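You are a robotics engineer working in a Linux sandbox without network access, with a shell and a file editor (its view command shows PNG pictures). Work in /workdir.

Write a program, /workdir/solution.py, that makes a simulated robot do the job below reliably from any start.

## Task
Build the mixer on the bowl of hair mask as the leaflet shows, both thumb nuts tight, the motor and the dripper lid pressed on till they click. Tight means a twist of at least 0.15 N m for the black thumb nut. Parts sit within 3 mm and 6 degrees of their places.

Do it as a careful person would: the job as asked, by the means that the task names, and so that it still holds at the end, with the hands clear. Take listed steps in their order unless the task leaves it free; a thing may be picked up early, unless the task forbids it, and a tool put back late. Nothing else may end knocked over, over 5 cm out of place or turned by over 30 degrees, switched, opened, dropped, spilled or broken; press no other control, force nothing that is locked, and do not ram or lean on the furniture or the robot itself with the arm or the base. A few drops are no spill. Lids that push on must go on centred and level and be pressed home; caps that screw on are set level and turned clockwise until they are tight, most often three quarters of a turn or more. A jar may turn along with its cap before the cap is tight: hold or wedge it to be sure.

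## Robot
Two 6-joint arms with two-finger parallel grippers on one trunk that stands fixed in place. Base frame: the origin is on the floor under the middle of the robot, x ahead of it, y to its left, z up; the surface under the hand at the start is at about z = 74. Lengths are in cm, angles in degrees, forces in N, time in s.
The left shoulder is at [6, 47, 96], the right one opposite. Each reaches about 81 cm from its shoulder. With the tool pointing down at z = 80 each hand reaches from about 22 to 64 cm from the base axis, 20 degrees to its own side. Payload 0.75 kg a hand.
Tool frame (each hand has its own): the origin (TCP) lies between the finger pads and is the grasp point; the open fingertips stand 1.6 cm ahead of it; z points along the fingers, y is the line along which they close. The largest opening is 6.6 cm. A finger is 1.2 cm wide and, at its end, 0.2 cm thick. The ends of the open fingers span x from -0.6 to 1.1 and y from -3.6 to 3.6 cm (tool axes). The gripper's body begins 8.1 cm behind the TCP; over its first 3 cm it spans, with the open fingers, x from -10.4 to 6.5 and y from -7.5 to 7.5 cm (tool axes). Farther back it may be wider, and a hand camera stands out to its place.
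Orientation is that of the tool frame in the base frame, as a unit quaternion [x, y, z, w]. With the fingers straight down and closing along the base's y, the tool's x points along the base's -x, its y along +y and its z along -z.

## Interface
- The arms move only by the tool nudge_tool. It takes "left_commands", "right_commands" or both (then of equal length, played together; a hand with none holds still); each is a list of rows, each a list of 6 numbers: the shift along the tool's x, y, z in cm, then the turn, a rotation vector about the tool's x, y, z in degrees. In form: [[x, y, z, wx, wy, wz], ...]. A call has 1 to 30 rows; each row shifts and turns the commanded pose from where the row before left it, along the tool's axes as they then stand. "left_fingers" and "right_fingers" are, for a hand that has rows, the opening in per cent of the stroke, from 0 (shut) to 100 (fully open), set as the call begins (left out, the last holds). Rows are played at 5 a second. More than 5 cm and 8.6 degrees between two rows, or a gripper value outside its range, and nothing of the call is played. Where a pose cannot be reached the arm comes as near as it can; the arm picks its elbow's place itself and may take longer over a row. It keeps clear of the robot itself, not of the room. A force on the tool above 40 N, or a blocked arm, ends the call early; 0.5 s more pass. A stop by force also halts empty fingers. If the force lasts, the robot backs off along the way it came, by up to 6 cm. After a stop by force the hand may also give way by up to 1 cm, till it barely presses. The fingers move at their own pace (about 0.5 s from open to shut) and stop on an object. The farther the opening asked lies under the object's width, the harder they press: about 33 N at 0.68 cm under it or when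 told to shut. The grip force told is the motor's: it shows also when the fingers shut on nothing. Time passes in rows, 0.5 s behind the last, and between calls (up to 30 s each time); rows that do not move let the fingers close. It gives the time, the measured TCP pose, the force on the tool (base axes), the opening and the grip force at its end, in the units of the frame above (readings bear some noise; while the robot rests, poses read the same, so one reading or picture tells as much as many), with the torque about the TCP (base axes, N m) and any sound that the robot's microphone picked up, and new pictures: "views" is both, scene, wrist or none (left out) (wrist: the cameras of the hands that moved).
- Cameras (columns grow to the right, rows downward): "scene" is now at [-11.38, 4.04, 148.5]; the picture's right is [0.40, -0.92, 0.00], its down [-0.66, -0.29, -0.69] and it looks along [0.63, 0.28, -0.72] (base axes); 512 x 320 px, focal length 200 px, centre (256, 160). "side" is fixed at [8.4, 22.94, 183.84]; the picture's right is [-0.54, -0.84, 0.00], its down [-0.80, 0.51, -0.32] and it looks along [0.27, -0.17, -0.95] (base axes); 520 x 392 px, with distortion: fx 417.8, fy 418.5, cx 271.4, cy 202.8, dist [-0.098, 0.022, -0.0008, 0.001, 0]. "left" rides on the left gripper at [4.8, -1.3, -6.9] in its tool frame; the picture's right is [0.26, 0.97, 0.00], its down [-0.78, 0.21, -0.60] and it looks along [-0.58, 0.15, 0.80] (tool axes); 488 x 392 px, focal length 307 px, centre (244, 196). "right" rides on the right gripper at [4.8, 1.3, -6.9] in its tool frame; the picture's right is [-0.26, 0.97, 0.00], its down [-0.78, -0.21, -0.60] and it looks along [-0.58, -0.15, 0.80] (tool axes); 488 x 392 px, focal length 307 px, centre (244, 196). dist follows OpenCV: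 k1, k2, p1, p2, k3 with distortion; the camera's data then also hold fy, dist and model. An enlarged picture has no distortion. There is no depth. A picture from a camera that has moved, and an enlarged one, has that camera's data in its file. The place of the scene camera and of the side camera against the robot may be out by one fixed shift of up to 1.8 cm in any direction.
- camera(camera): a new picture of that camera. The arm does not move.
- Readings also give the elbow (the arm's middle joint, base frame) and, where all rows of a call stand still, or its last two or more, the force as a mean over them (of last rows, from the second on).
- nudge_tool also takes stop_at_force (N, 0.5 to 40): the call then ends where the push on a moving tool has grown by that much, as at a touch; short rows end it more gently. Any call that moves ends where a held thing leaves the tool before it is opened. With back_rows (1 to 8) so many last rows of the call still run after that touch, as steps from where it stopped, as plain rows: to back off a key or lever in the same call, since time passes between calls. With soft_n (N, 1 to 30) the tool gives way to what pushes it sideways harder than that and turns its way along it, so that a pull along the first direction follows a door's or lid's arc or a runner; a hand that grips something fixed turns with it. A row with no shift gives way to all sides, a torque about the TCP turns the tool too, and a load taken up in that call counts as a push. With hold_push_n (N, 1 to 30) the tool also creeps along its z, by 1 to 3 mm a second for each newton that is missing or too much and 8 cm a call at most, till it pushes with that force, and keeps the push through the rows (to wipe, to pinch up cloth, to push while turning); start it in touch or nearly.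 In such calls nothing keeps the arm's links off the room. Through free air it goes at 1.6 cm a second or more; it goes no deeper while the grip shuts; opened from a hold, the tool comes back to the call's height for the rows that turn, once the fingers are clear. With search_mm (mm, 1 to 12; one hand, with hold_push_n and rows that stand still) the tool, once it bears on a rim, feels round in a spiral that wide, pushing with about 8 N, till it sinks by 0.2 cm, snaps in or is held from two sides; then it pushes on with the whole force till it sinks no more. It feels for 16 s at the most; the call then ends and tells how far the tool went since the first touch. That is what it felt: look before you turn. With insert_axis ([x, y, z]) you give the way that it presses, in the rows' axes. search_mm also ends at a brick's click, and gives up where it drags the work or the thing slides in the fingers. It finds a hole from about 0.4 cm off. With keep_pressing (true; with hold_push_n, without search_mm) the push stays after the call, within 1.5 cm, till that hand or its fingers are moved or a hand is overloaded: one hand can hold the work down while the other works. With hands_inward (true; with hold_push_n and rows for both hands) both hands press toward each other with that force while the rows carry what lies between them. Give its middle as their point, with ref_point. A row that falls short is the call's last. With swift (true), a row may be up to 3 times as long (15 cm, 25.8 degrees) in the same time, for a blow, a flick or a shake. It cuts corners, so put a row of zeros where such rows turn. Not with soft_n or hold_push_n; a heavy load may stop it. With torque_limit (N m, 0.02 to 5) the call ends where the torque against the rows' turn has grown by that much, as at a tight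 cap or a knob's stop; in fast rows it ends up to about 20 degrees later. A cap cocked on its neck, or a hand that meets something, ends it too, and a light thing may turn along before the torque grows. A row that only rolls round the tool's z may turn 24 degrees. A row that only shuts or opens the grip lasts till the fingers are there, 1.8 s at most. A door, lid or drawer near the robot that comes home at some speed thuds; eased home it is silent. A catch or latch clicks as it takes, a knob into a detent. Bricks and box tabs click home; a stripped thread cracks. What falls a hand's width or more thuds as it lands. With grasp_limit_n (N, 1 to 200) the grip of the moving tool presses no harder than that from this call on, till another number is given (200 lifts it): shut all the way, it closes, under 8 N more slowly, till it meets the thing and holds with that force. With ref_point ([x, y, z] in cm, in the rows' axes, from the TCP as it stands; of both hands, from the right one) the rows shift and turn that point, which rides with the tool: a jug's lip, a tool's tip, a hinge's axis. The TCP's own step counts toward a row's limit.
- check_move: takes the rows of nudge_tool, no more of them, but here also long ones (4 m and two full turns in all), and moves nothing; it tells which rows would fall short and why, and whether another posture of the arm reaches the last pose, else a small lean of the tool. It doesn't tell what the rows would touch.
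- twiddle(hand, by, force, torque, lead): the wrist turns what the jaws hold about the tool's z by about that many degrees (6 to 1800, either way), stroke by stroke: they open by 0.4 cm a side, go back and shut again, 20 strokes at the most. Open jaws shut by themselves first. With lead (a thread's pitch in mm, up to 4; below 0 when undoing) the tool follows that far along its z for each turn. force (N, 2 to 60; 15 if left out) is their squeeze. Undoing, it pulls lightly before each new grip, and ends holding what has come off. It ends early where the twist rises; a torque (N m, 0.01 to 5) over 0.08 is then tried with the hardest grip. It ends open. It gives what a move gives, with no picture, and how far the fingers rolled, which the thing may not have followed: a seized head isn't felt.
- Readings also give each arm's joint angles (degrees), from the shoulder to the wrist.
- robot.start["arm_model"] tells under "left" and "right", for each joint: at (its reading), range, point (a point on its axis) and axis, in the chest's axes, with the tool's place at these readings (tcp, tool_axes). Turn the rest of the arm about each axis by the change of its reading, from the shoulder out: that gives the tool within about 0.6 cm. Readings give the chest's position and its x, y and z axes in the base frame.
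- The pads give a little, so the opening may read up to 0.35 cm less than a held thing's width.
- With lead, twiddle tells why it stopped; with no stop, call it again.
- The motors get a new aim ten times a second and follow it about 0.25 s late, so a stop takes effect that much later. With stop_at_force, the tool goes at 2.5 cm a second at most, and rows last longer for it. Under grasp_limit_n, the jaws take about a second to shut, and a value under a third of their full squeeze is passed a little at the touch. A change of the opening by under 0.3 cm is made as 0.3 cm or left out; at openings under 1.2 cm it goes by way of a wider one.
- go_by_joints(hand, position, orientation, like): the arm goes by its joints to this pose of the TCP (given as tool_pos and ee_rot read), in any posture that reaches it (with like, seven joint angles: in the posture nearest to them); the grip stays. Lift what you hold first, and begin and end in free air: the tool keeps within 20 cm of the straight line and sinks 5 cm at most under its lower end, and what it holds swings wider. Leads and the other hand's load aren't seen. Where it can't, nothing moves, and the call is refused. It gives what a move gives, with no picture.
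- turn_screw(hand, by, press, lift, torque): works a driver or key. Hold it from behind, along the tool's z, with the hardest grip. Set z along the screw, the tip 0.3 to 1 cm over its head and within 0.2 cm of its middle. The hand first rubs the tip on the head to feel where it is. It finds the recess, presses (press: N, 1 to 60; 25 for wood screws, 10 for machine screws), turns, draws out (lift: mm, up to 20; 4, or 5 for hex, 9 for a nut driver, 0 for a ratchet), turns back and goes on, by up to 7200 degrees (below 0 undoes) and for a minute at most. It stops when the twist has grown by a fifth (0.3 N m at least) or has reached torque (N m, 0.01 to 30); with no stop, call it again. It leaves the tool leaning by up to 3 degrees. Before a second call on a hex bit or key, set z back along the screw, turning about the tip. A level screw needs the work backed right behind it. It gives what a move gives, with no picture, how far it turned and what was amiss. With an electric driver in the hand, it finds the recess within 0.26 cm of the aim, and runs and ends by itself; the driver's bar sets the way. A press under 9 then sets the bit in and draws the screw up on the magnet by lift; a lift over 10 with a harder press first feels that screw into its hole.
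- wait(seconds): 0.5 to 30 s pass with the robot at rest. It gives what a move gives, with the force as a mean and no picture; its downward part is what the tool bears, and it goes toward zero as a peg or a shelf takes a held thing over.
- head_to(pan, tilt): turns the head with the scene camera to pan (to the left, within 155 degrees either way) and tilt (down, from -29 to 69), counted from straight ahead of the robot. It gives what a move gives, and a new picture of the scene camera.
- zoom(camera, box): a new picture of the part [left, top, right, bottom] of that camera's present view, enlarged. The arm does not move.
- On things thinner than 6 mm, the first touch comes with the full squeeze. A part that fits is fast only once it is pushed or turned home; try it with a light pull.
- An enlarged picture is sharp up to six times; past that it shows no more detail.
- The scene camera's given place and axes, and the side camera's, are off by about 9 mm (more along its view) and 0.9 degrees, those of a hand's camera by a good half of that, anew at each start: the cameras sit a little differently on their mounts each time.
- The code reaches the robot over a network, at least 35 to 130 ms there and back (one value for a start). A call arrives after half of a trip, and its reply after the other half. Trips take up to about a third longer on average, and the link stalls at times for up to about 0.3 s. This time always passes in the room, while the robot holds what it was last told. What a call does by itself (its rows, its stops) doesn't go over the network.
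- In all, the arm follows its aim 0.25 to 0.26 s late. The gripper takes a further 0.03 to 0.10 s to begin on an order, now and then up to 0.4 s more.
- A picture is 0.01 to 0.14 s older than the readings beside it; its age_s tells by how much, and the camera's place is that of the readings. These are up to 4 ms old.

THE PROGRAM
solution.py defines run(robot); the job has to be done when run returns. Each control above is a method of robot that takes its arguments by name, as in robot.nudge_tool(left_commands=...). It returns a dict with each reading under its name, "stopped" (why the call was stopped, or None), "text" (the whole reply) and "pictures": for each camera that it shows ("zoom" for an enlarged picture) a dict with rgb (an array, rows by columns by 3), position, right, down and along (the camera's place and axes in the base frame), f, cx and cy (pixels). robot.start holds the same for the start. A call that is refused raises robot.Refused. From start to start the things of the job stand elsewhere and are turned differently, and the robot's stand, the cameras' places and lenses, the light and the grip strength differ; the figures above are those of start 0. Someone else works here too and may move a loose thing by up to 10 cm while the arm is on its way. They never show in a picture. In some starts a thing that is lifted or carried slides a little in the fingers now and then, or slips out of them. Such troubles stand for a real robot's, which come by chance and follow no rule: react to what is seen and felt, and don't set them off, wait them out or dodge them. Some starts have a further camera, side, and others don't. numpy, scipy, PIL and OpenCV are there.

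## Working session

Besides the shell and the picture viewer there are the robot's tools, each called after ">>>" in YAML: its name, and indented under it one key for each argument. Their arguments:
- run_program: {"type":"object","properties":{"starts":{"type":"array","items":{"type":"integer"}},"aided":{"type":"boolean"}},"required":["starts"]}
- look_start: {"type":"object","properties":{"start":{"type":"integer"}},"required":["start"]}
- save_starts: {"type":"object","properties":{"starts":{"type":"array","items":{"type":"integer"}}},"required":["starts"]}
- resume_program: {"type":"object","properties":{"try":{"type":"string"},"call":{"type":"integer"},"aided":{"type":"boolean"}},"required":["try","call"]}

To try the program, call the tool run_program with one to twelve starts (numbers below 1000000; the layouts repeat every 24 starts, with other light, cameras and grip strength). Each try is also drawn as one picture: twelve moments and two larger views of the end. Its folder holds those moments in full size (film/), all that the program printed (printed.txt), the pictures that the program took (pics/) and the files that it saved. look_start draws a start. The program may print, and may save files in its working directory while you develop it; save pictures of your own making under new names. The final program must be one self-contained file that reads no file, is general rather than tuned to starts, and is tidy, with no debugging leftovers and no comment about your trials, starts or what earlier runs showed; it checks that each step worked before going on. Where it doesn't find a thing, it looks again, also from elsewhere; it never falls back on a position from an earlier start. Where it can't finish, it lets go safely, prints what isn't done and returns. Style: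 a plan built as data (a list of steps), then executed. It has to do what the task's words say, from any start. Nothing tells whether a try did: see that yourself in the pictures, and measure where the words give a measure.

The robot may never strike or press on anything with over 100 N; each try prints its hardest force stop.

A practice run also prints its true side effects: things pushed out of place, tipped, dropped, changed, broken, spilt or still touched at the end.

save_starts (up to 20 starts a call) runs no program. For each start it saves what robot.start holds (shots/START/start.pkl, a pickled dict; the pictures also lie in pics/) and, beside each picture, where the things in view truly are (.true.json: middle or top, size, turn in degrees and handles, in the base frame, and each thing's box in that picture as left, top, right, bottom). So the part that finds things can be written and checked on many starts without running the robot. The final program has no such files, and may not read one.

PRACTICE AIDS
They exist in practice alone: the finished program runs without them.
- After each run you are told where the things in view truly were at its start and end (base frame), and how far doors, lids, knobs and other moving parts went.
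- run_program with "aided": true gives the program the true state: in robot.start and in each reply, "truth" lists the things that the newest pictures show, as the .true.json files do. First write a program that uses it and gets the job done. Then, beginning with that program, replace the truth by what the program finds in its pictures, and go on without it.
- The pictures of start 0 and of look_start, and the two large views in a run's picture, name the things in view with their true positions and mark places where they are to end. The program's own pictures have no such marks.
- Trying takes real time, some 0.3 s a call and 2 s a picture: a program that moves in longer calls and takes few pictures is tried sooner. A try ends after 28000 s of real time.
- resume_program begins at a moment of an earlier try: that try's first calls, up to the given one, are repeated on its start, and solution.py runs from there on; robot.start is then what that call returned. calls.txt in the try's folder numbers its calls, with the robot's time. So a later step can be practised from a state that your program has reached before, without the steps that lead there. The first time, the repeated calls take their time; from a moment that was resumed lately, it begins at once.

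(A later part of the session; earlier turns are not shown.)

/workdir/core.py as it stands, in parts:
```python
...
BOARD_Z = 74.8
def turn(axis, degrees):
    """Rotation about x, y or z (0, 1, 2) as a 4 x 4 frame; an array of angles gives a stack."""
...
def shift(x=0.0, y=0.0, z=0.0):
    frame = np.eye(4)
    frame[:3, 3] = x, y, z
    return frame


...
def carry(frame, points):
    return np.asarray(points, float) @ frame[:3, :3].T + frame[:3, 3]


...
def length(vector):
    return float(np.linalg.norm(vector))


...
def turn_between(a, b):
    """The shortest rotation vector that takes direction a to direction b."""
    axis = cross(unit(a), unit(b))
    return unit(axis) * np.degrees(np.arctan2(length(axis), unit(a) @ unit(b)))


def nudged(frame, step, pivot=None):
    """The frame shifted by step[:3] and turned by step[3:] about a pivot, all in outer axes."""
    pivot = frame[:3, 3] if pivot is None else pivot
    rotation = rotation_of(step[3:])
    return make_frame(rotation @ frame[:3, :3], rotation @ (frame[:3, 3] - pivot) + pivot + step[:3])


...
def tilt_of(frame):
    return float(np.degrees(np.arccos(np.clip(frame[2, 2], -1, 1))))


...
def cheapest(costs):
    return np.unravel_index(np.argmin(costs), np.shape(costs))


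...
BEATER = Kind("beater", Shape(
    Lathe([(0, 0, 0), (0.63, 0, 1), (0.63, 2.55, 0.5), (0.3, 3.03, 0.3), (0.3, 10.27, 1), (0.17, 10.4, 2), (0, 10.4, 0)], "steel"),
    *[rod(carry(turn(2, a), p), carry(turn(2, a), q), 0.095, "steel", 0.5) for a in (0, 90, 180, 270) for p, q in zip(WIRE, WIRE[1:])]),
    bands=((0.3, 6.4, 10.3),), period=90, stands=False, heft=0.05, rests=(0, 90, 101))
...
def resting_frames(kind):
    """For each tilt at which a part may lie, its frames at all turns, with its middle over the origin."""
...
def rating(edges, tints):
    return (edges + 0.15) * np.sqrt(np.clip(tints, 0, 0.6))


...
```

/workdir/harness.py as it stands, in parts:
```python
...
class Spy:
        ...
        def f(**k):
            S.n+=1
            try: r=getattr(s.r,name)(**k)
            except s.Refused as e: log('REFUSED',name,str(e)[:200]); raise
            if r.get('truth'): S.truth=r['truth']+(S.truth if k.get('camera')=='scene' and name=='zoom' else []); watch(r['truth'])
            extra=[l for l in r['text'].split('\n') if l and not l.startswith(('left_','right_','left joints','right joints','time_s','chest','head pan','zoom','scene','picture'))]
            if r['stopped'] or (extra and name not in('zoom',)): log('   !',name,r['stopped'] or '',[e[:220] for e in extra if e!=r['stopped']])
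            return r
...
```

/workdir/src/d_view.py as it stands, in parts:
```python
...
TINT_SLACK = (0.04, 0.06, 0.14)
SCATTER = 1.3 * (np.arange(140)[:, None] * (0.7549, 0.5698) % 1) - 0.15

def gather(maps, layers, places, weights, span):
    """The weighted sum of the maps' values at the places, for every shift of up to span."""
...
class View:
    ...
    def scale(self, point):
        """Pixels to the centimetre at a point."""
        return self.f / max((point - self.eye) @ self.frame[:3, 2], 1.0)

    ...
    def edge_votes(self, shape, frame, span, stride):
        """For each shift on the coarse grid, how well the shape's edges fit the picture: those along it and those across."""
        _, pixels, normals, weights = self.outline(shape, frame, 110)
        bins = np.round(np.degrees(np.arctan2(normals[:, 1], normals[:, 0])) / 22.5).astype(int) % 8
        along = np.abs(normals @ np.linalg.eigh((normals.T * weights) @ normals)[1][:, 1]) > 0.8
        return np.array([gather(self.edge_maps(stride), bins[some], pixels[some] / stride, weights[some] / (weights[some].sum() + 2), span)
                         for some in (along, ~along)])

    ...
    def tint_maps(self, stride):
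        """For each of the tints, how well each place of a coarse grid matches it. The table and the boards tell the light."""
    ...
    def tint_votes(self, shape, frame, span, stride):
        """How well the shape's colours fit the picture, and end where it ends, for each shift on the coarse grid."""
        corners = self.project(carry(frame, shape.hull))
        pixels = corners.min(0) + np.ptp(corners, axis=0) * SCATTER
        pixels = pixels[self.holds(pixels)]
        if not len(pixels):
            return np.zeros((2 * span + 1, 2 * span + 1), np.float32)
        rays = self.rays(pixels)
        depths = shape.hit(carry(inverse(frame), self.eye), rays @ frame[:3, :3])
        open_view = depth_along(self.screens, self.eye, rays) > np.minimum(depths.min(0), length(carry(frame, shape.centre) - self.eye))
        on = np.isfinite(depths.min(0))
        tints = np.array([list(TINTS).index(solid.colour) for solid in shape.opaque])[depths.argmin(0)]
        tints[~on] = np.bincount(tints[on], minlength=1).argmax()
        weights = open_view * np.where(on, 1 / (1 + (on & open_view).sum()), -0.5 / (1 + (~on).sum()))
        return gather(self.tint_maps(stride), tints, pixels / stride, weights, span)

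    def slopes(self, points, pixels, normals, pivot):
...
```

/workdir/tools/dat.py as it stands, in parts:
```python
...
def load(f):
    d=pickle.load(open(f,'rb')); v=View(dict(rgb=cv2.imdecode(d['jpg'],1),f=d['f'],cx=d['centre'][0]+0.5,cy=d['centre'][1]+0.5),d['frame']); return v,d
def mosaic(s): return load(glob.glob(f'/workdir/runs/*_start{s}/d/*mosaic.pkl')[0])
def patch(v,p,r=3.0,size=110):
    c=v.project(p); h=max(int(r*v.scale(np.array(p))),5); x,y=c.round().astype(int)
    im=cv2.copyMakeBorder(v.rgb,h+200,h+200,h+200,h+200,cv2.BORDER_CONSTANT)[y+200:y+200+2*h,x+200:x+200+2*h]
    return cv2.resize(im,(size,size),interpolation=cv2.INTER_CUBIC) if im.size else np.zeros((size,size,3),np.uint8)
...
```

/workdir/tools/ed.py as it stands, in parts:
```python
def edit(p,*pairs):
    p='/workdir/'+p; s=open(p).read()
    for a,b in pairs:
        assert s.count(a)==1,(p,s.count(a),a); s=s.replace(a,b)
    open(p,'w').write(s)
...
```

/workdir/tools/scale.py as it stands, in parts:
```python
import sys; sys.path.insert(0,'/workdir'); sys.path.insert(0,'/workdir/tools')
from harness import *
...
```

```bash
cd /workdir && cat harness.py tools/dat.py tools/feat.py tools/cal.py tools/lg.sh; ls tools; du -sh runs; df -h /workdir | tail -1
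```

```text
"""Development wrappers: logging, overlays, checkpoints."""
import sys,os,time,pickle,io,json,glob
sys.path.insert(0,'/workdir')
import core
from core import *
np.set_printoptions(precision=2,suppress=True,linewidth=200)
KINDS={k.name:k for k in vars(core).values() if isinstance(k,Kind)}
TRUE={'mixer bowl':BOWL,'bowl lid':LID,'wire beater':BEATER,'grey bush':BUSH,'orange gear':ORANGE,'blue gear':BLUE,'gear cover':COVER,'black thumb nut':NUT,'cordless motor':MOTOR,'oil dripper':DRIPPER,'dripper lid':CAP,'red drip pin':PIN}
class S: n=0; robot=None; out=None; truth=[]; pic=0; save="runs" in os.getcwd(); t0=time.time()
def log(*a):
    if S.out is None: S.out=open('log.txt','w')
    print("%4d"%S.n,*a,file=S.out,flush=True)
S.seen={}
core.print=lambda *a: (log('MISHAP',*a),print(*a))
def watch(truth):
    for t in truth:
        if t['name'] in ('cordless motor','mixer bowl','oil dripper','dripper lid','red drip pin','gear cover','bowl lid','blue gear'):
            o=S.seen.get(t['name'])
            if o is None or length(np.subtract(o['centre'],t['centre']))>0.25 or abs(wrap(o['yaw']-t['yaw']))>4:
                if o is not None and o['centre'][2]<79 and t['centre'][2]<79: log('  moved',t['name'],o['centre'],o['yaw'],'->',t['centre'],t['yaw'])
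                S.seen[t['name']]=t
class Spy:
    def __init__(s,robot): s.r=robot; s.start=robot.start; s.Refused=robot.Refused; S.robot=s
    def __getattr__(s,name):
        def f(**k):
            S.n+=1
            try: r=getattr(s.r,name)(**k)
            except s.Refused as e: log('REFUSED',name,str(e)[:200]); raise
            if r.get('truth'): S.truth=r['truth']+(S.truth if k.get('camera')=='scene' and name=='zoom' else []); watch(r['truth'])
            extra=[l for l in r['text'].split('\n') if l and not l.startswith(('left_','right_','left joints','right joints','time_s','chest','head pan','zoom','scene','picture'))]
            if r['stopped'] or (extra and name not in('zoom',)): log('   !',name,r['stopped'] or '',[e[:220] for e in extra if e!=r['stopped']])
            return r
        return f
def overlay(view,shape,frames,name):
    out=[view.outline(shape,T,500)[1] for T in frames]; px=np.vstack(out)
    if not len(px): return
    lo,hi=np.maximum(px.min(0)-25,0).astype(int),np.minimum(px.max(0)+25,view.size).astype(int)
    k=400/max(hi-lo); im=cv2.resize(view.rgb[lo[1]:hi[1],lo[0]:hi[0]],None,fx=k,fy=k,interpolation=cv2.INTER_CUBIC)
    im=(255*(im/255.)**0.75).astype(np.uint8)
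    for P,c in zip(out,[(255,0,255),(0,255,255)]):
        for p in P[::1 if c[0] else 3]:
            x,y=(p-lo+0.5)*k-0.5; cv2.circle(im,(int(x*8),int(y*8)),7,c,-1,cv2.LINE_AA,3)
    os.makedirs('m',exist_ok=True); cv2.imwrite('m/%04d_%s.jpg'%(S.n,name.replace(' ','')),im[::-1,::-1,::-1])
def true_of(thing):
    c=[t for t in S.truth if TRUE.get(t['name']) is thing.kind]
    return min(c,key=lambda t:length(thing.centre-t['centre'])) if c else None
def wrap_(owner,name,after=None,before=None):
    old=getattr(owner,name)
    def new(*a,**k):
        if before: before(*a,**k)
        r=old(*a,**k)
        if after: after(r,*a,**k)
        return r
    setattr(owner,name,new)
def on_match(fit,bench,view,kind,frame,unsure):
    d=difference(fit.frame,frame,kind.shape.centre)
    S.last='%s score %.2f seen %d step %s chi %.0f'%(kind.name,fit.score,fit.seen,d,d@np.linalg.solve(unsure,d))
    if kind.name=='fingers': log('  m',S.last)
    elif S.save: overlay(view,kind.shape,[fit.frame,frame],kind.name)
def on_measure(r,bench,arm,view,thing):
    if r is None: return
    t=true_of(thing)
    log('  m' if r else '  m FAIL',arm.side[0],S.last,*(['true',thing.centre-t['centre'],'tilt %.1f/%d'%(tilt_of(thing.frame),t['tilt'])] if t else []))
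wrap_(Bench,'match',on_match); wrap_(Bench,'measure',on_measure)
wrap_(Bench,'route',lambda r,b,arm,goal,gap=None: log(' travel',arm.side,goal.round(),'short %.1f'%r[1]))
wrap_(Arm,'settle',lambda r,arm,goal,point=(0,0,0),*a,**k: log('  settle',difference(arm.frame,goal,point)))
wrap_(Arm,'fingers',lambda r,arm,gap,**k: log('  fingers',arm.side,gap,'->',arm.gap,arm.reply[arm.side+'_grip_force']))
wrap_(core.Descent,'sink',lambda r,d,h: log('  sink to %.2f at %.2f'%(h,d.height),'aside',d.aside,'off',difference(d.arm.frame,d.tool(d.height),d.thing.local[:3,3]),'F',d.arm.reply[d.arm.side+'_force'],'gap',d.arm.gap))
def pitch(hold): return round(float(np.degrees(np.arctan2(-hold[0,2],-hold[2,2]))))
wrap_(core,'pick',before=lambda b,arm,thing,hold,width,lift: log('PICK',arm.side,thing.kind.name,'pitch',pitch(hold),'w',width,'at',thing.centre))
wrap_(core,'stage',before=lambda b,arm,frame: log('STAGE',arm.side,frame[:3,3]))
wrap_(core,'hand_over',before=lambda b,arm,o: log('PASS',arm.side,[pitch(h) for h,w in o]))
wrap_(core.Descent,'line_up',before=lambda d: log('FIT',d.arm.side,d.step.name,'pitch',pitch(d.arm.load.local)))
wrap_(core,'put_down',before=lambda b,arm: log('PUT DOWN',arm.side))
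wrap_(core,'search',before=lambda b,t: log('SEARCH',t.kind.name))
wrap_(core,'check_seat',lambda r,b,arm,t,*a: log('SEAT',t.kind.name,np.array(seat_error(t,t.parent.frame@t.seat))))
def on_look_for(r,b,camera,view,thing,places,*a):
    t=true_of(thing)
    log('  spot',thing.kind.name,len(places),*(['MISSING'] if thing.missing else [thing.centre,'tilt %d'%tilt_of(thing.frame)]+(['true',thing.centre-t['centre'],t['tilt']] if t else [])),S.best)
    if thing.missing and len(places)==1 and S.save: cv2.imwrite('m/%04d_miss_%s.jpg'%(S.n,thing.kind.name.replace(' ','')),view.rgb[:,:,::-1])
wrap_(core,'look_for',on_look_for)
wrap_(core,'sightings',lambda r,*a: setattr(S,'best',np.array([s.score for s in r[:2]])))
wrap_(core,'identify',lambda r,b,arm,t: log('IDENT',t.kind.name,t.centre,'tilt %d'%tilt_of(t.frame),*(['true',t.centre-true_of(t)['centre'],true_of(t)['tilt']] if true_of(t) else [])))
def hook(step):
    act=step.action
    def action(b,s):
        log('STEP',s.name); act(b,s); b.done.add(s.name); checkpoint(b,s.name)
    step.action=action
for _s in PLAN: hook(_s)
def resume(robot,path,upto=None):
    robot=Spy(robot); b=restore('/workdir/runs/'+path+'.pkl'); log('undone',execute(b,PLAN[:upto])); return b
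os.makedirs('m',exist_ok=True) if S.save else 0
class P(pickle.Pickler):
    def persistent_id(s,o):
        if isinstance(o,Kind): return o.name
        if isinstance(o,Spy): return 'robot'
class U(pickle.Unpickler):
    def persistent_load(s,i): return S.robot if i=='robot' else KINDS[i]
def checkpoint(bench,tag):
    os.makedirs('ck',exist_ok=True)
    for a in bench.arms: a.reply={k:v for k,v in a.reply.items() if k!='pictures'}
    with open('ck/%s.pkl'%tag,'wb') as f: P(f).dump((bench,S.n))
    log('CHECKPOINT',tag,'call',S.n,'real %.0f cpu %.0f'%(time.time()-S.t0,time.process_time()),'robot',bench.left.reply['time_s'])
def restore(path):
    bench,S.n=U(open(path,'rb')).load(); return bench
def true_things(start):
    T={}
    for f in glob.glob('/workdir/shots/%d/pics/*.true.json'%start):
        for t in json.load(open(f))['things']: T[(t['name'],tuple(t['centre']))]=t
    return list(T.values())
def _before_follow(arm,path,*a,**k): S.f0=(arm.joints.copy(),arm.aim.copy(),arm.droop.copy())
def _after_follow(r,arm,path,pace=1.0,rest=1,free=True,**k):
    with open('servo.jsonl','a') as f: f.write(json.dumps(dict(n=S.n,side=arm.side,q0=S.f0[0].tolist(),a0=S.f0[1].tolist(),droop=S.f0[2].tolist(),path=np.array(path).tolist(),aim=arm.aim.tolist(),q=arm.joints.tolist(),free=free,pace=pace,rest=rest,load=arm.load.kind.name if arm.load else None,t=arm.reply['time_s'],stop=bool(r)))+'\n')
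def rejoin(b,run,n):
    """Arms' state as it was after call n of a run."""
    S.n=n
    for a in b.arms: a.note(S.robot.start)
    for l in open('/workdir/runs/%s/servo.jsonl'%run):
        d=json.loads(l)
        if d['n']<=n:
            a=b.left if d['side']=='left' else b.right; a.aim=np.array(d['aim']); a.droop=np.array(d['droop'])
def tr(*names): return [(t['name'][-5:],t['centre'],t['yaw'],t['tilt']) for t in S.truth if t['name'] in names and t['centre'][2]>78]
wrap_(Arm,'roll',lambda r,arm,d,*a,**k: log('  roll %.0f at %.0f T %.2f F %.0f'%(d,arm.rolled,arm.twist,arm.push),*tr('bowl lid','black thumb nut')) if d>0 else 0)
wrap_(Arm,'press',lambda r,arm,goal,way,force,*a,**k: log('  press',force,'F',arm.reply[arm.side+'_force'],'at',difference(arm.frame,goal)))
_t=core.tighten
def _tighten(arm):
    old=arm.play
    def play(*a,**k): r=old(*a,**k); log('   tighten at %.0f T %.2f F %.0f'%(arm.rolled,arm.twist,arm.push),*tr('bowl lid')); return r
    arm.play=play
    try: return _t(arm)
    finally: del arm.play
core.tighten=_tighten
import sys; sys.path.insert(0,'/workdir')
from harness import *
def load(f):
    d=pickle.load(open(f,'rb')); v=View(dict(rgb=cv2.imdecode(d['jpg'],1),f=d['f'],cx=d['centre'][0]+0.5,cy=d['centre'][1]+0.5),d['frame']); return v,d
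def mosaic(s): return load(glob.glob(f'/workdir/runs/*_start{s}/d/*mosaic.pkl')[0])
def patch(v,p,r=3.0,size=110):
    c=v.project(p); h=max(int(r*v.scale(np.array(p))),5); x,y=c.round().astype(int)
    im=cv2.copyMakeBorder(v.rgb,h+200,h+200,h+200,h+200,cv2.BORDER_CONSTANT)[y+200:y+200+2*h,x+200:x+200+2*h]
    return cv2.resize(im,(size,size),interpolation=cv2.INTER_CUBIC) if im.size else np.zeros((size,size,3),np.uint8)
def offset(v,d):
    """believed minus true, from the cover"""
    t=[t for t in d['truth'] if t['name']=='gear cover'][0]; F=[F for n,F,m in d['things'] if n=='cover'][0]
    return carry(F,COVER.shape.centre)-t['centre']
"""Candidates with features, labelled, on the mosaics."""
from dat import *
places=[(x,y) for x in range(31,73,16) for y in range(-38,80,16)]
for s in map(int,sys.argv[1:]):
    v,d=mosaic(s); L=[x for f,x in pickle.load(open(f'/workdir/v/lab{s}.pkl','rb')).items() if 'mosaic' in f][0]
    arms=[(hand_shape(round(g,1)),F) for g,F in d['arms']]; out=[]; t0=time.time()
    big=[(KINDS[n].shape,F) for n,F,m in d['things'] if KINDS[n] in (LEAFLET,BOWL,LID,COVER,MOTOR,DRIPPER)]
    for k in dict.fromkeys(STOCK):
        v.screens=arms+(big if STOCK.index(k)>7 else [])
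        for c in sightings(v,k,LEAFLET_PLACES if k is LEAFLET else places,9.6,count=8):
            cen=carry(c.frame,k.shape.centre); px=v.project(cen)
            near=min([(length(v.project(carry(F,KINDS[n].shape.centre))-px)/v.scale(cen),n,t['tilt']) for n,F,*_,t in L])
            out.append((k.name,c.score,c.x,cen,tilt_of(c.frame),yaw_of(c.frame),near))
    pickle.dump(out,open(f'/workdir/v/feat{s}.pkl','wb')); print(s,'%.0fs'%(time.time()-t0),flush=True)
"""Offline replay of the survey's look and calibration."""
from dat import *
import re
def fresh(s):
    d=glob.glob(f'/workdir/runs/*_start{s}/d')[0][:-2]
    b,_=U(open(d+'/ck/cal.pkl','rb')).load(); v,D=mosaic(s)
    b.belief.cov[:]=0
    for a,(g,F) in zip(b.arms,D['arms']):
        a.errors=np.zeros(6); b.belief.reset(a,np.diag([1.0,1.2,1.2,2.5,2.0,3.0])**2); a.parent.attach(None,a.foot,doubt(0.2,0.2)); a.camera.attach(a,a.lens,doubt(0.4,0.45))
        a.joints=postures(a.mirror,F); a.gap=g
    b.head.attach(None,D['frame'],doubt((1.3,1.3,1.5),0.9))
    for t in b.things: t.attach(None,shift(),doubt(1.,1.)); t.missing=True
    pics=[]
    for f in sorted(glob.glob(d+'/pics/*_zoom.json')):
        p=json.load(open(f))
        if p['position'][2]<135: p['rgb']=cv2.imread(f[:-4]+'png')[:,:,::-1].copy(); pics.append(p)
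    return b,v,D,pics[:16]
def placed(s):
    """The bench after the look at the mosaic (cached)."""
    b,v,D,pics=fresh(s); f=f'/workdir/v/rev{s}.pkl'
    if not os.path.exists(f):
        review(b,b.head,v)
        with open(f,'wb') as o: P(o).dump(b)
    return U(open(f,'rb')).load(),D,pics
def replay(b,arm,pics):
    it=iter(pics)
    def snap(a,*_):
        p=next(it); a.note_picture(p); return View(p,a.camera.frame)
    home=arm.joints
    b.snap=snap; arm.note=lambda r:0; b.vantages=lambda *a: np.zeros((1,6)); b.travel=lambda a,j,gap: setattr(a,'gap',min(gap,6.59)); b.park=lambda a: setattr(a,'joints',home)
    calibrate(b,arm,b.all(COVER,MOTOR) if arm is b.right else b.all(BOWL,LID))
def quality(b,arm,pics):
    out=[]; home=arm.joints
    for p,g in zip(pics,GAPS):
        arm.note_picture(p); arm.gap=min(g,6.59); v=View(p,arm.camera.frame)
        for t in b.all(BOWL,LID,COVER,MOTOR):
            v.screens=b.screens(t)
            if v.outline(*t.body)[3].sum()>60:
                f=fit_edges([v],*t.body,firmness(0.1,0.3),(4,2)); out.append(f.score)
    arm.joints=home; return out
if __name__=='__main__':
    for s in map(int,sys.argv[1:]):
        S.out=open(f'/workdir/v/cal{s}.txt','w')
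        b,D,pics=placed(s); S.truth=D['truth']; t0=time.time()
        replay(b,b.right,pics[:8]); replay(b,b.left,pics[8:]); t0=time.time()-t0
        e=np.array([t.centre-true_of(t)['centre'] for t in b.all(BOWL,LID,COVER,MOTOR)])
        q=[quality(b,b.right,pics[:8]),quality(b,b.left,pics[8:])]
        print(s,'%.0fs'%t0,'R %.2f/%.2f L %.2f/%.2f'%(np.mean(q[0]),np.min(q[0]),np.mean(q[1]),np.min(q[1])),'off',e.mean(0),'sd',e.std(0),flush=True)
#!/bin/bash
# last run's log without routine lines
d=$(ls -d /workdir/runs/*${S:+_start$S} | tail -1); echo $d
grep -v -e "m fingers" -e " hidden" -e "travel .*short -" ${X:+-e "$X"} $d/log.txt | cut -c1-${W:-175} | tail -n ${1:-60}
brd.py
build.py
cal.py
col.py
dat.py
det.py
det0.py
ed.py
feat.py
fing.py
hid1.py
hid2.py
label.py
lg.sh
meas.py
models.py
mont.py
mos.py
scale.py
servo.py
show.py
tints.py
1.6G	runs
/dev/vda        252G  3.1G   79G   4% /
```

```bash
cd /workdir && cat tools/ed.py tools/build.py tools/label.py tools/show.py; cat > /tmp/b.py <<'E'
import sys; sys.path.insert(0,'/workdir/tools')
from dat import *
for s in (27,30):
    v,d=mosaic(s); L=[x for f,x in pickle.load(open(f'/workdir/v/lab{s}.pkl','rb')).items() if 'mosaic' in f][0]
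    v.screens=[]
    for n,F,*r,t in L:
        if n=='beater' and t['tilt']>45:
            c=carry(F,BEATER.shape.centre); print(s,c,tilt_of(F),'spin',np.degrees(np.arctan2(F[2,1],F[2,0])),r,'scale',v.scale(c))
            for rests in resting_frames(BEATER)[1:]:
                fr=shift(c[0],c[1],BOARD_Z)@rests
                for stride in (2,4):
                    span=int(3*v.scale(c)/stride)
                    e=np.array([v.edge_votes(BEATER.shape,f,span,stride) for f in fr]); ti=np.array([v.tint_votes(BEATER.shape,f,span,stride) for f in fr])
                    R=rating(e.min(1),ti); k,a,b=cheapest(-R)
                    print('  stride',stride,'first tint %.2f'%ti[0].max(),'best %.2f'%R.max(),k,a-span,b-span,e[k,:,a,b],'%.2f'%ti[k,a,b],'axis off %.0f'%length(turn_between(fr[k][:3,2],F[:3,2])))
E
python3 /tmp/b.py
```

```text
def edit(p,*pairs):
    p='/workdir/'+p; s=open(p).read()
    for a,b in pairs:
        assert s.count(a)==1,(p,s.count(a),a); s=s.replace(a,b)
    open(p,'w').write(s)
def between(p,a,b,new):
    p='/workdir/'+p; s=open(p).read(); i=s.index(a); j=s.index(b,i) if b else len(s)
    open(p,'w').write(s[:i]+new+s[j:])
import glob,sys
def source(upto='z'):
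    return ''.join(open(f).read() for f in sorted(glob.glob('/workdir/src/*.py')) if f.split('/')[-1][0]<=upto).rstrip()+'\n'
if __name__=='__main__':
    open('/workdir/core.py','w').write(source())
"""Fits the true things in the dumped pictures by their edges; saves frames."""
from dat import *
def frames_for(k,tilt):
    out=[]
    for t in {tilt,180-tilt} if 25<tilt<155 else {tilt}:
        for spin in ([0] if not k.period or t<5 and k is not BEATER else [0,k.period/2] if k is not BEATER else [0,22,45,67]):
            F=turn(1,t)@turn(2,spin); F=shift(*-carry(F,k.shape.centre))@F
            out+=list(turn(2,np.arange(0,360,10 if k in(BEATER,PIN,MOTOR) else 20) if 5<t<175 else np.arange(0,k.period,5.) if k.keyed else np.zeros(1))@F)
    return out
def fit(v,k,c,tilt,rad):
    sc=v.scale(c); st=2 if k.shape.radius*sc<70 else 4
    sl=sorted((v.slide(k.shape,shift(*c)@F,rad*sc,st) for F in frames_for(k,tilt)),key=lambda x:-x[0])[:5]
    size=k.shape.radius*sc
    fs=[fit_edges([v],k.shape,F,firmness((1,1,0.6),3),(12,8,4,2) if size>100 else (6,4,2) if size>40 else (4,3,2)) for _,F in sl]
    return max(fs,key=lambda f:f.score+f.worst)
for s in map(int,sys.argv[1:]):
    out={}
    for f in sorted(glob.glob(f'/workdir/runs/*_start{s}/d/*.pkl')):
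        v,d=load(f); v.screens=[(hand_shape(round(g,1)),F) for g,F in d['arms']]
        o=offset(v,d) if 'mosaic' in f or any(t['name']=='gear cover' for t in d['truth']) else o
        T=[t for t in d['truth'] if t['name'] in TRUE] if 'mosaic' in f else [min([t for t in d['truth'] if t['name']==d['target']['name']] or [d['target']],key=lambda t:length(np.subtract(t['centre'],d['target']['centre'])))]
        for t in T:
            k=TRUE[t['name']]
            if k is BOWL: continue
            r=fit(v,k,np.array(t['centre'])+o*(1,1,0),t['tilt'],1.6)
            out.setdefault(f,[]).append((k.name,r.frame,r.score,r.worst,r.seen,t))
    pickle.dump(out,open(f'/workdir/v/lab{s}.pkl','wb'))
import pickle,sys,numpy as np
from collections import defaultdict
names=sys.argv[1:]
for name in names:
    print('==',name)
    for s in range(24,36):
        C=[c for c in pickle.load(open(f'/workdir/v/feat{s}.pkl','rb')) if c[0]==name]; C.sort(key=lambda c:-c[1]); seen=[]; o=[]
        for n,sc,x,cen,tilt,yaw,near in C:
            if any(np.linalg.norm(cen[:2]-p[:2])<3 and (not n.startswith('board') or abs((yaw-y+180)%360-180)<20) for p,y in seen): continue
            seen.append((cen,yaw)); ok=near[0]<(1.0 if n not in('beater','drip pin') else 2)
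            tag='y%d/%d'%(cen[1],yaw) if n.startswith('board') else 'T' if ok and near[1]==n else near[1][-4:] if ok else 'F'
            o.append('%s %.2f(%.0f %.0f %.0f)'%(tag,sc,100*x[0],100*x[1],100*x[3]))
        print(s,' '.join(o[:4]))
27 [36.41 16.   74.57] 90.39442859187649 spin 136.3395456938578 [0.4775265152910513, 0.36653910062215933, 236.70594719033608] scale 12.190096691309549
  stride 2 first tint 0.41 best 0.21 24 5 -12 [0.15 0.16] 0.50 axis off 175
  stride 4 first tint 0.36 best 0.21 24 6 -5 [0.14 0.15] 0.52 axis off 175
  stride 2 first tint 0.38 best 0.22 24 10 -16 [0.13 0.16] 0.62 axis off 167
  stride 4 first tint 0.34 best 0.21 24 5 -7 [0.13 0.14] 0.56 axis off 167
30 [34.54 73.88 74.62] 87.59621002759317 spin 129.1562863921208 [0.5029304584634673, 0.2651446743961047, 232.918623817165] scale 13.150516532950622
  stride 2 first tint 0.44 best 0.22 0 -15 -19 [0.21 0.19] 0.41 axis off 75
  stride 4 first tint 0.44 best 0.21 0 -8 -9 [0.33 0.16] 0.44 axis off 75
  stride 2 first tint 0.48 best 0.29 33 -19 -19 [0.23 0.28] 0.60 axis off 65
  stride 4 first tint 0.41 best 0.29 33 -9 -8 [0.35 0.24] 0.55 axis off 65
30 [31.16 74.19 76.09] 89.4200026023208 spin 130.95265135643004 [0.36966887886325445, 0.19527341696593126, 230.61650777758163] scale 13.612681798402752
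  stride 2 first tint 0.49 best 0.22 25 -9 -9 [0.19 0.16] 0.51 axis off 3
  stride 4 first tint 0.47 best 0.20 25 -4 2 [0.16 0.13] 0.53 axis off 3
  stride 2 first tint 0.49 best 0.24 7 -4 6 [0.17 0.17] 0.55 axis off 163
  stride 4 first tint 0.41 best 0.23 7 0 3 [0.19 0.21] 0.44 axis off 163
```

```bash
cd /workdir && cat > /tmp/b.py <<'E'
import sys; sys.path.insert(0,'/workdir/tools')
from dat import *
ims=[]
for s in (27,30):
    v,d=mosaic(s); L=[x for f,x in pickle.load(open(f'/workdir/v/lab{s}.pkl','rb')).items() if 'mosaic' in f][0]
    v.screens=[]
    for n,F,*r,t in L:
        if n=='beater' and t['tilt']>45:
            c=carry(F,BEATER.shape.centre); print(s,c,t)
            ims.append(patch(v,c,9,420))
            for stride in (2,4):
                span=int(1*v.scale(c)/stride)
                for dy in (0,2.5,5):
                    G=nudged(F,np.r_[0,0,0,0,0,dy],c)
                    e=v.edge_votes(BEATER.shape,G,span,stride); ti=v.tint_votes(BEATER.shape,G,span,stride); a,b=cheapest(-rating(e.min(0),ti))
                    print('  stride',stride,'yaw err',dy,e[:,a,b],'%.2f'%ti[a,b],'%.2f'%rating(e.min(0),ti).max())
cv2.imwrite('v/a.png',np.hstack(ims)[:,:,::-1])
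E
python3 /tmp/b.py
```

```text
27 [36.41 16.   74.57] {'name': 'wire beater', 'centre': [36.4, 16.0, 75.5], 'size': [4.2, 4.2, 10.4], 'yaw': 170.0, 'tilt': 89, 'foot_top_z': [72.5, 78.5]}
  stride 2 yaw err 0 [0.4 0.2] 0.22 0.17
  stride 2 yaw err 2.5 [0.31 0.17] 0.39 0.20
  stride 2 yaw err 5 [0.25 0.14] 0.48 0.20
  stride 4 yaw err 0 [0.29 0.06] 0.37 0.13
  stride 4 yaw err 2.5 [0.29 0.08] 0.40 0.14
  stride 4 yaw err 5 [0.25 0.08] 0.46 0.16
30 [34.54 73.88 74.62] {'name': 'wire beater', 'centre': [34.3, 71.9, 75.6], 'size': [4.2, 4.2, 10.4], 'yaw': -166.0, 'tilt': 89, 'foot_top_z': [72.6, 78.7]}
  stride 2 yaw err 0 [0.43 0.22] 0.49 0.26
  stride 2 yaw err 2.5 [0.36 0.18] 0.42 0.21
  stride 2 yaw err 5 [0.36 0.15] 0.41 0.19
  stride 4 yaw err 0 [0.33 0.13] 0.49 0.19
  stride 4 yaw err 2.5 [0.33 0.11] 0.38 0.16
  stride 4 yaw err 5 [0.35 0.1 ] 0.40 0.16
30 [31.16 74.19 76.09] {'name': 'wire beater', 'centre': [31.8, 73.8, 75.5], 'size': [4.2, 4.2, 10.4], 'yaw': 176.0, 'tilt': 89, 'foot_top_z': [72.5, 78.5]}
  stride 2 yaw err 0 [0.37 0.18] 0.40 0.21
  stride 2 yaw err 2.5 [0.31 0.14] 0.37 0.18
  stride 2 yaw err 5 [0.26 0.08] 0.52 0.17
  stride 4 yaw err 0 [0.33 0.1 ] 0.46 0.17
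  stride 4 yaw err 2.5 [0.3  0.09] 0.53 0.17
  stride 4 yaw err 5 [0.21 0.08] 0.44 0.15
```

View /workdir/v/a.png

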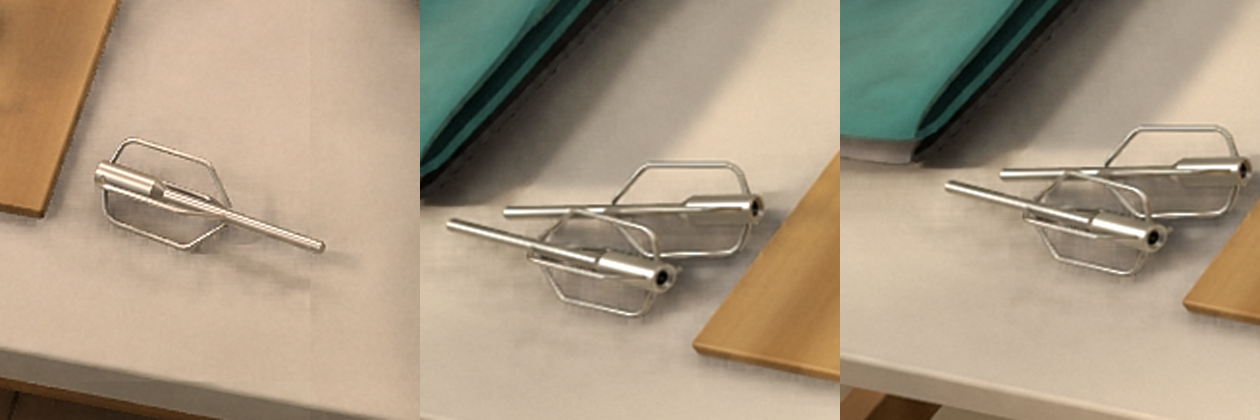

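```bash
cd /workdir && python3 - <<'E'
import sys; sys.path.insert(0,'tools')
from ed import *
edit('src/d_view.py',
("SCATTER = 1.3 * (np.arange(140)[:, None] * (0.7549, 0.5698) % 1) - 0.15","SCATTER = 1.3 * (np.arange(500)[:, None] * (0.7549, 0.5698) % 1) - 0.15"),
("""        weights = open_view * np.where(on, 1 / (1 + (on & open_view).sum()), -0.5 / (1 + (~on).sum()))
        return gather(self.tint_maps(stride), tints, pixels / stride, weights, span)
""","""        used = np.where(on, np.cumsum(on), np.cumsum(~on)) <= 65
        weights = open_view * np.where(on, 1 / (1 + (on & used & open_view).sum()), -0.5 / (1 + (~on & used).sum()))
        return gather(self.tint_maps(stride), tints[used], pixels[used] / stride, weights[used], span)
"""))
E
python3 tools/build.py; cat > /tmp/b.py <<'E'
import sys; sys.path.insert(0,'/workdir/tools')
from dat import *
for s in (27,30):
    v,d=mosaic(s); L=[x for f,x in pickle.load(open(f'/workdir/v/lab{s}.pkl','rb')).items() if 'mosaic' in f][0]
    v.screens=[]
    for n,F,*r,t in L:
        if n=='beater' and t['tilt']>45:
            c=carry(F,BEATER.shape.centre); print(s,c)
            f0=turn(1,90)@turn(2,45); f0=shift(*-carry(f0,BEATER.shape.centre))@f0
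            for N in (36,72):
              fr=shift(*c)@turn(2,np.arange(N)*360/N+3)@f0
              for stride in (2,):
                span=int(9.6*v.scale(c)/stride)
                e=np.array([v.edge_votes(BEATER.shape,f,span,stride) for f in fr]); ti=np.array([v.tint_votes(BEATER.shape,f,span,stride) for f in fr])
                ok=np.array([length(turn_between(f[:3,2],F[:3,2]))<12 for f in fr])
                for name,R in dict(old=rating(e.min(1),ti),mean=rating(e.mean(1),ti),edge=e.mean(1),geo=np.sqrt(np.maximum(e,0).prod(1)),emin=e.min(1),soft=e.mean(1)*np.sqrt(np.clip(ti,0,0.3))).items():
                    tr_=R[ok,span-4:span+5,span-4:span+5].max(); M=R.max(0); pk=(M==cv2.dilate(M,np.ones((13,13))))&(M>tr_)
                    print('  ',N,name,'true %.2f best %.2f peaks above'%(tr_,R.max()),pk.sum())
E
python3 /tmp/b.py
```

```text
27 [36.41 16.   74.57]
   36 old true 0.18 best 0.21 peaks above 4
   36 mean true 0.22 best 0.22 peaks above 0
   36 edge true 0.25 best 0.25 peaks above 0
   36 geo true 0.23 best 0.23 peaks above 0
   36 emin true 0.17 best 0.18 peaks above 1
   36 soft true 0.14 best 0.14 peaks above 0
   72 old true 0.19 best 0.21 peaks above 2
   72 mean true 0.25 best 0.25 peaks above 0
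   72 edge true 0.27 best 0.27 peaks above 0
   72 geo true 0.26 best 0.26 peaks above 0
   72 emin true 0.20 best 0.20 peaks above 0
   72 soft true 0.15 best 0.15 peaks above 0
30 [34.54 73.88 74.62]
   36 old true 0.19 best 0.22 peaks above 5
   36 mean true 0.30 best 0.30 peaks above 0
   36 edge true 0.30 best 0.30 peaks above 0
   36 geo true 0.24 best 0.27 peaks above 1
   36 emin true 0.13 best 0.20 peaks above 18
   36 soft true 0.16 best 0.16 peaks above 0
   72 old true 0.21 best 0.25 peaks above 1
   72 mean true 0.30 best 0.30 peaks above 0
   72 edge true 0.30 best 0.30 peaks above 0
   72 geo true 0.25 best 0.27 peaks above 1
   72 emin true 0.17 best 0.20 peaks above 9
   72 soft true 0.16 best 0.16 peaks above 0
30 [31.16 74.19 76.09]
   36 old true 0.18 best 0.24 peaks above 7
   36 mean true 0.26 best 0.30 peaks above 2
   36 edge true 0.24 best 0.30 peaks above 3
   36 geo true 0.21 best 0.28 peaks above 4
   36 emin true 0.13 best 0.22 peaks above 13
   36 soft true 0.13 best 0.17 peaks above 2
   72 old true 0.20 best 0.24 peaks above 4
   72 mean true 0.27 best 0.30 peaks above 1
   72 edge true 0.27 best 0.30 peaks above 2
   72 geo true 0.24 best 0.28 peaks above 2
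   72 emin true 0.16 best 0.22 peaks above 8
   72 soft true 0.15 best 0.17 peaks above 1
```

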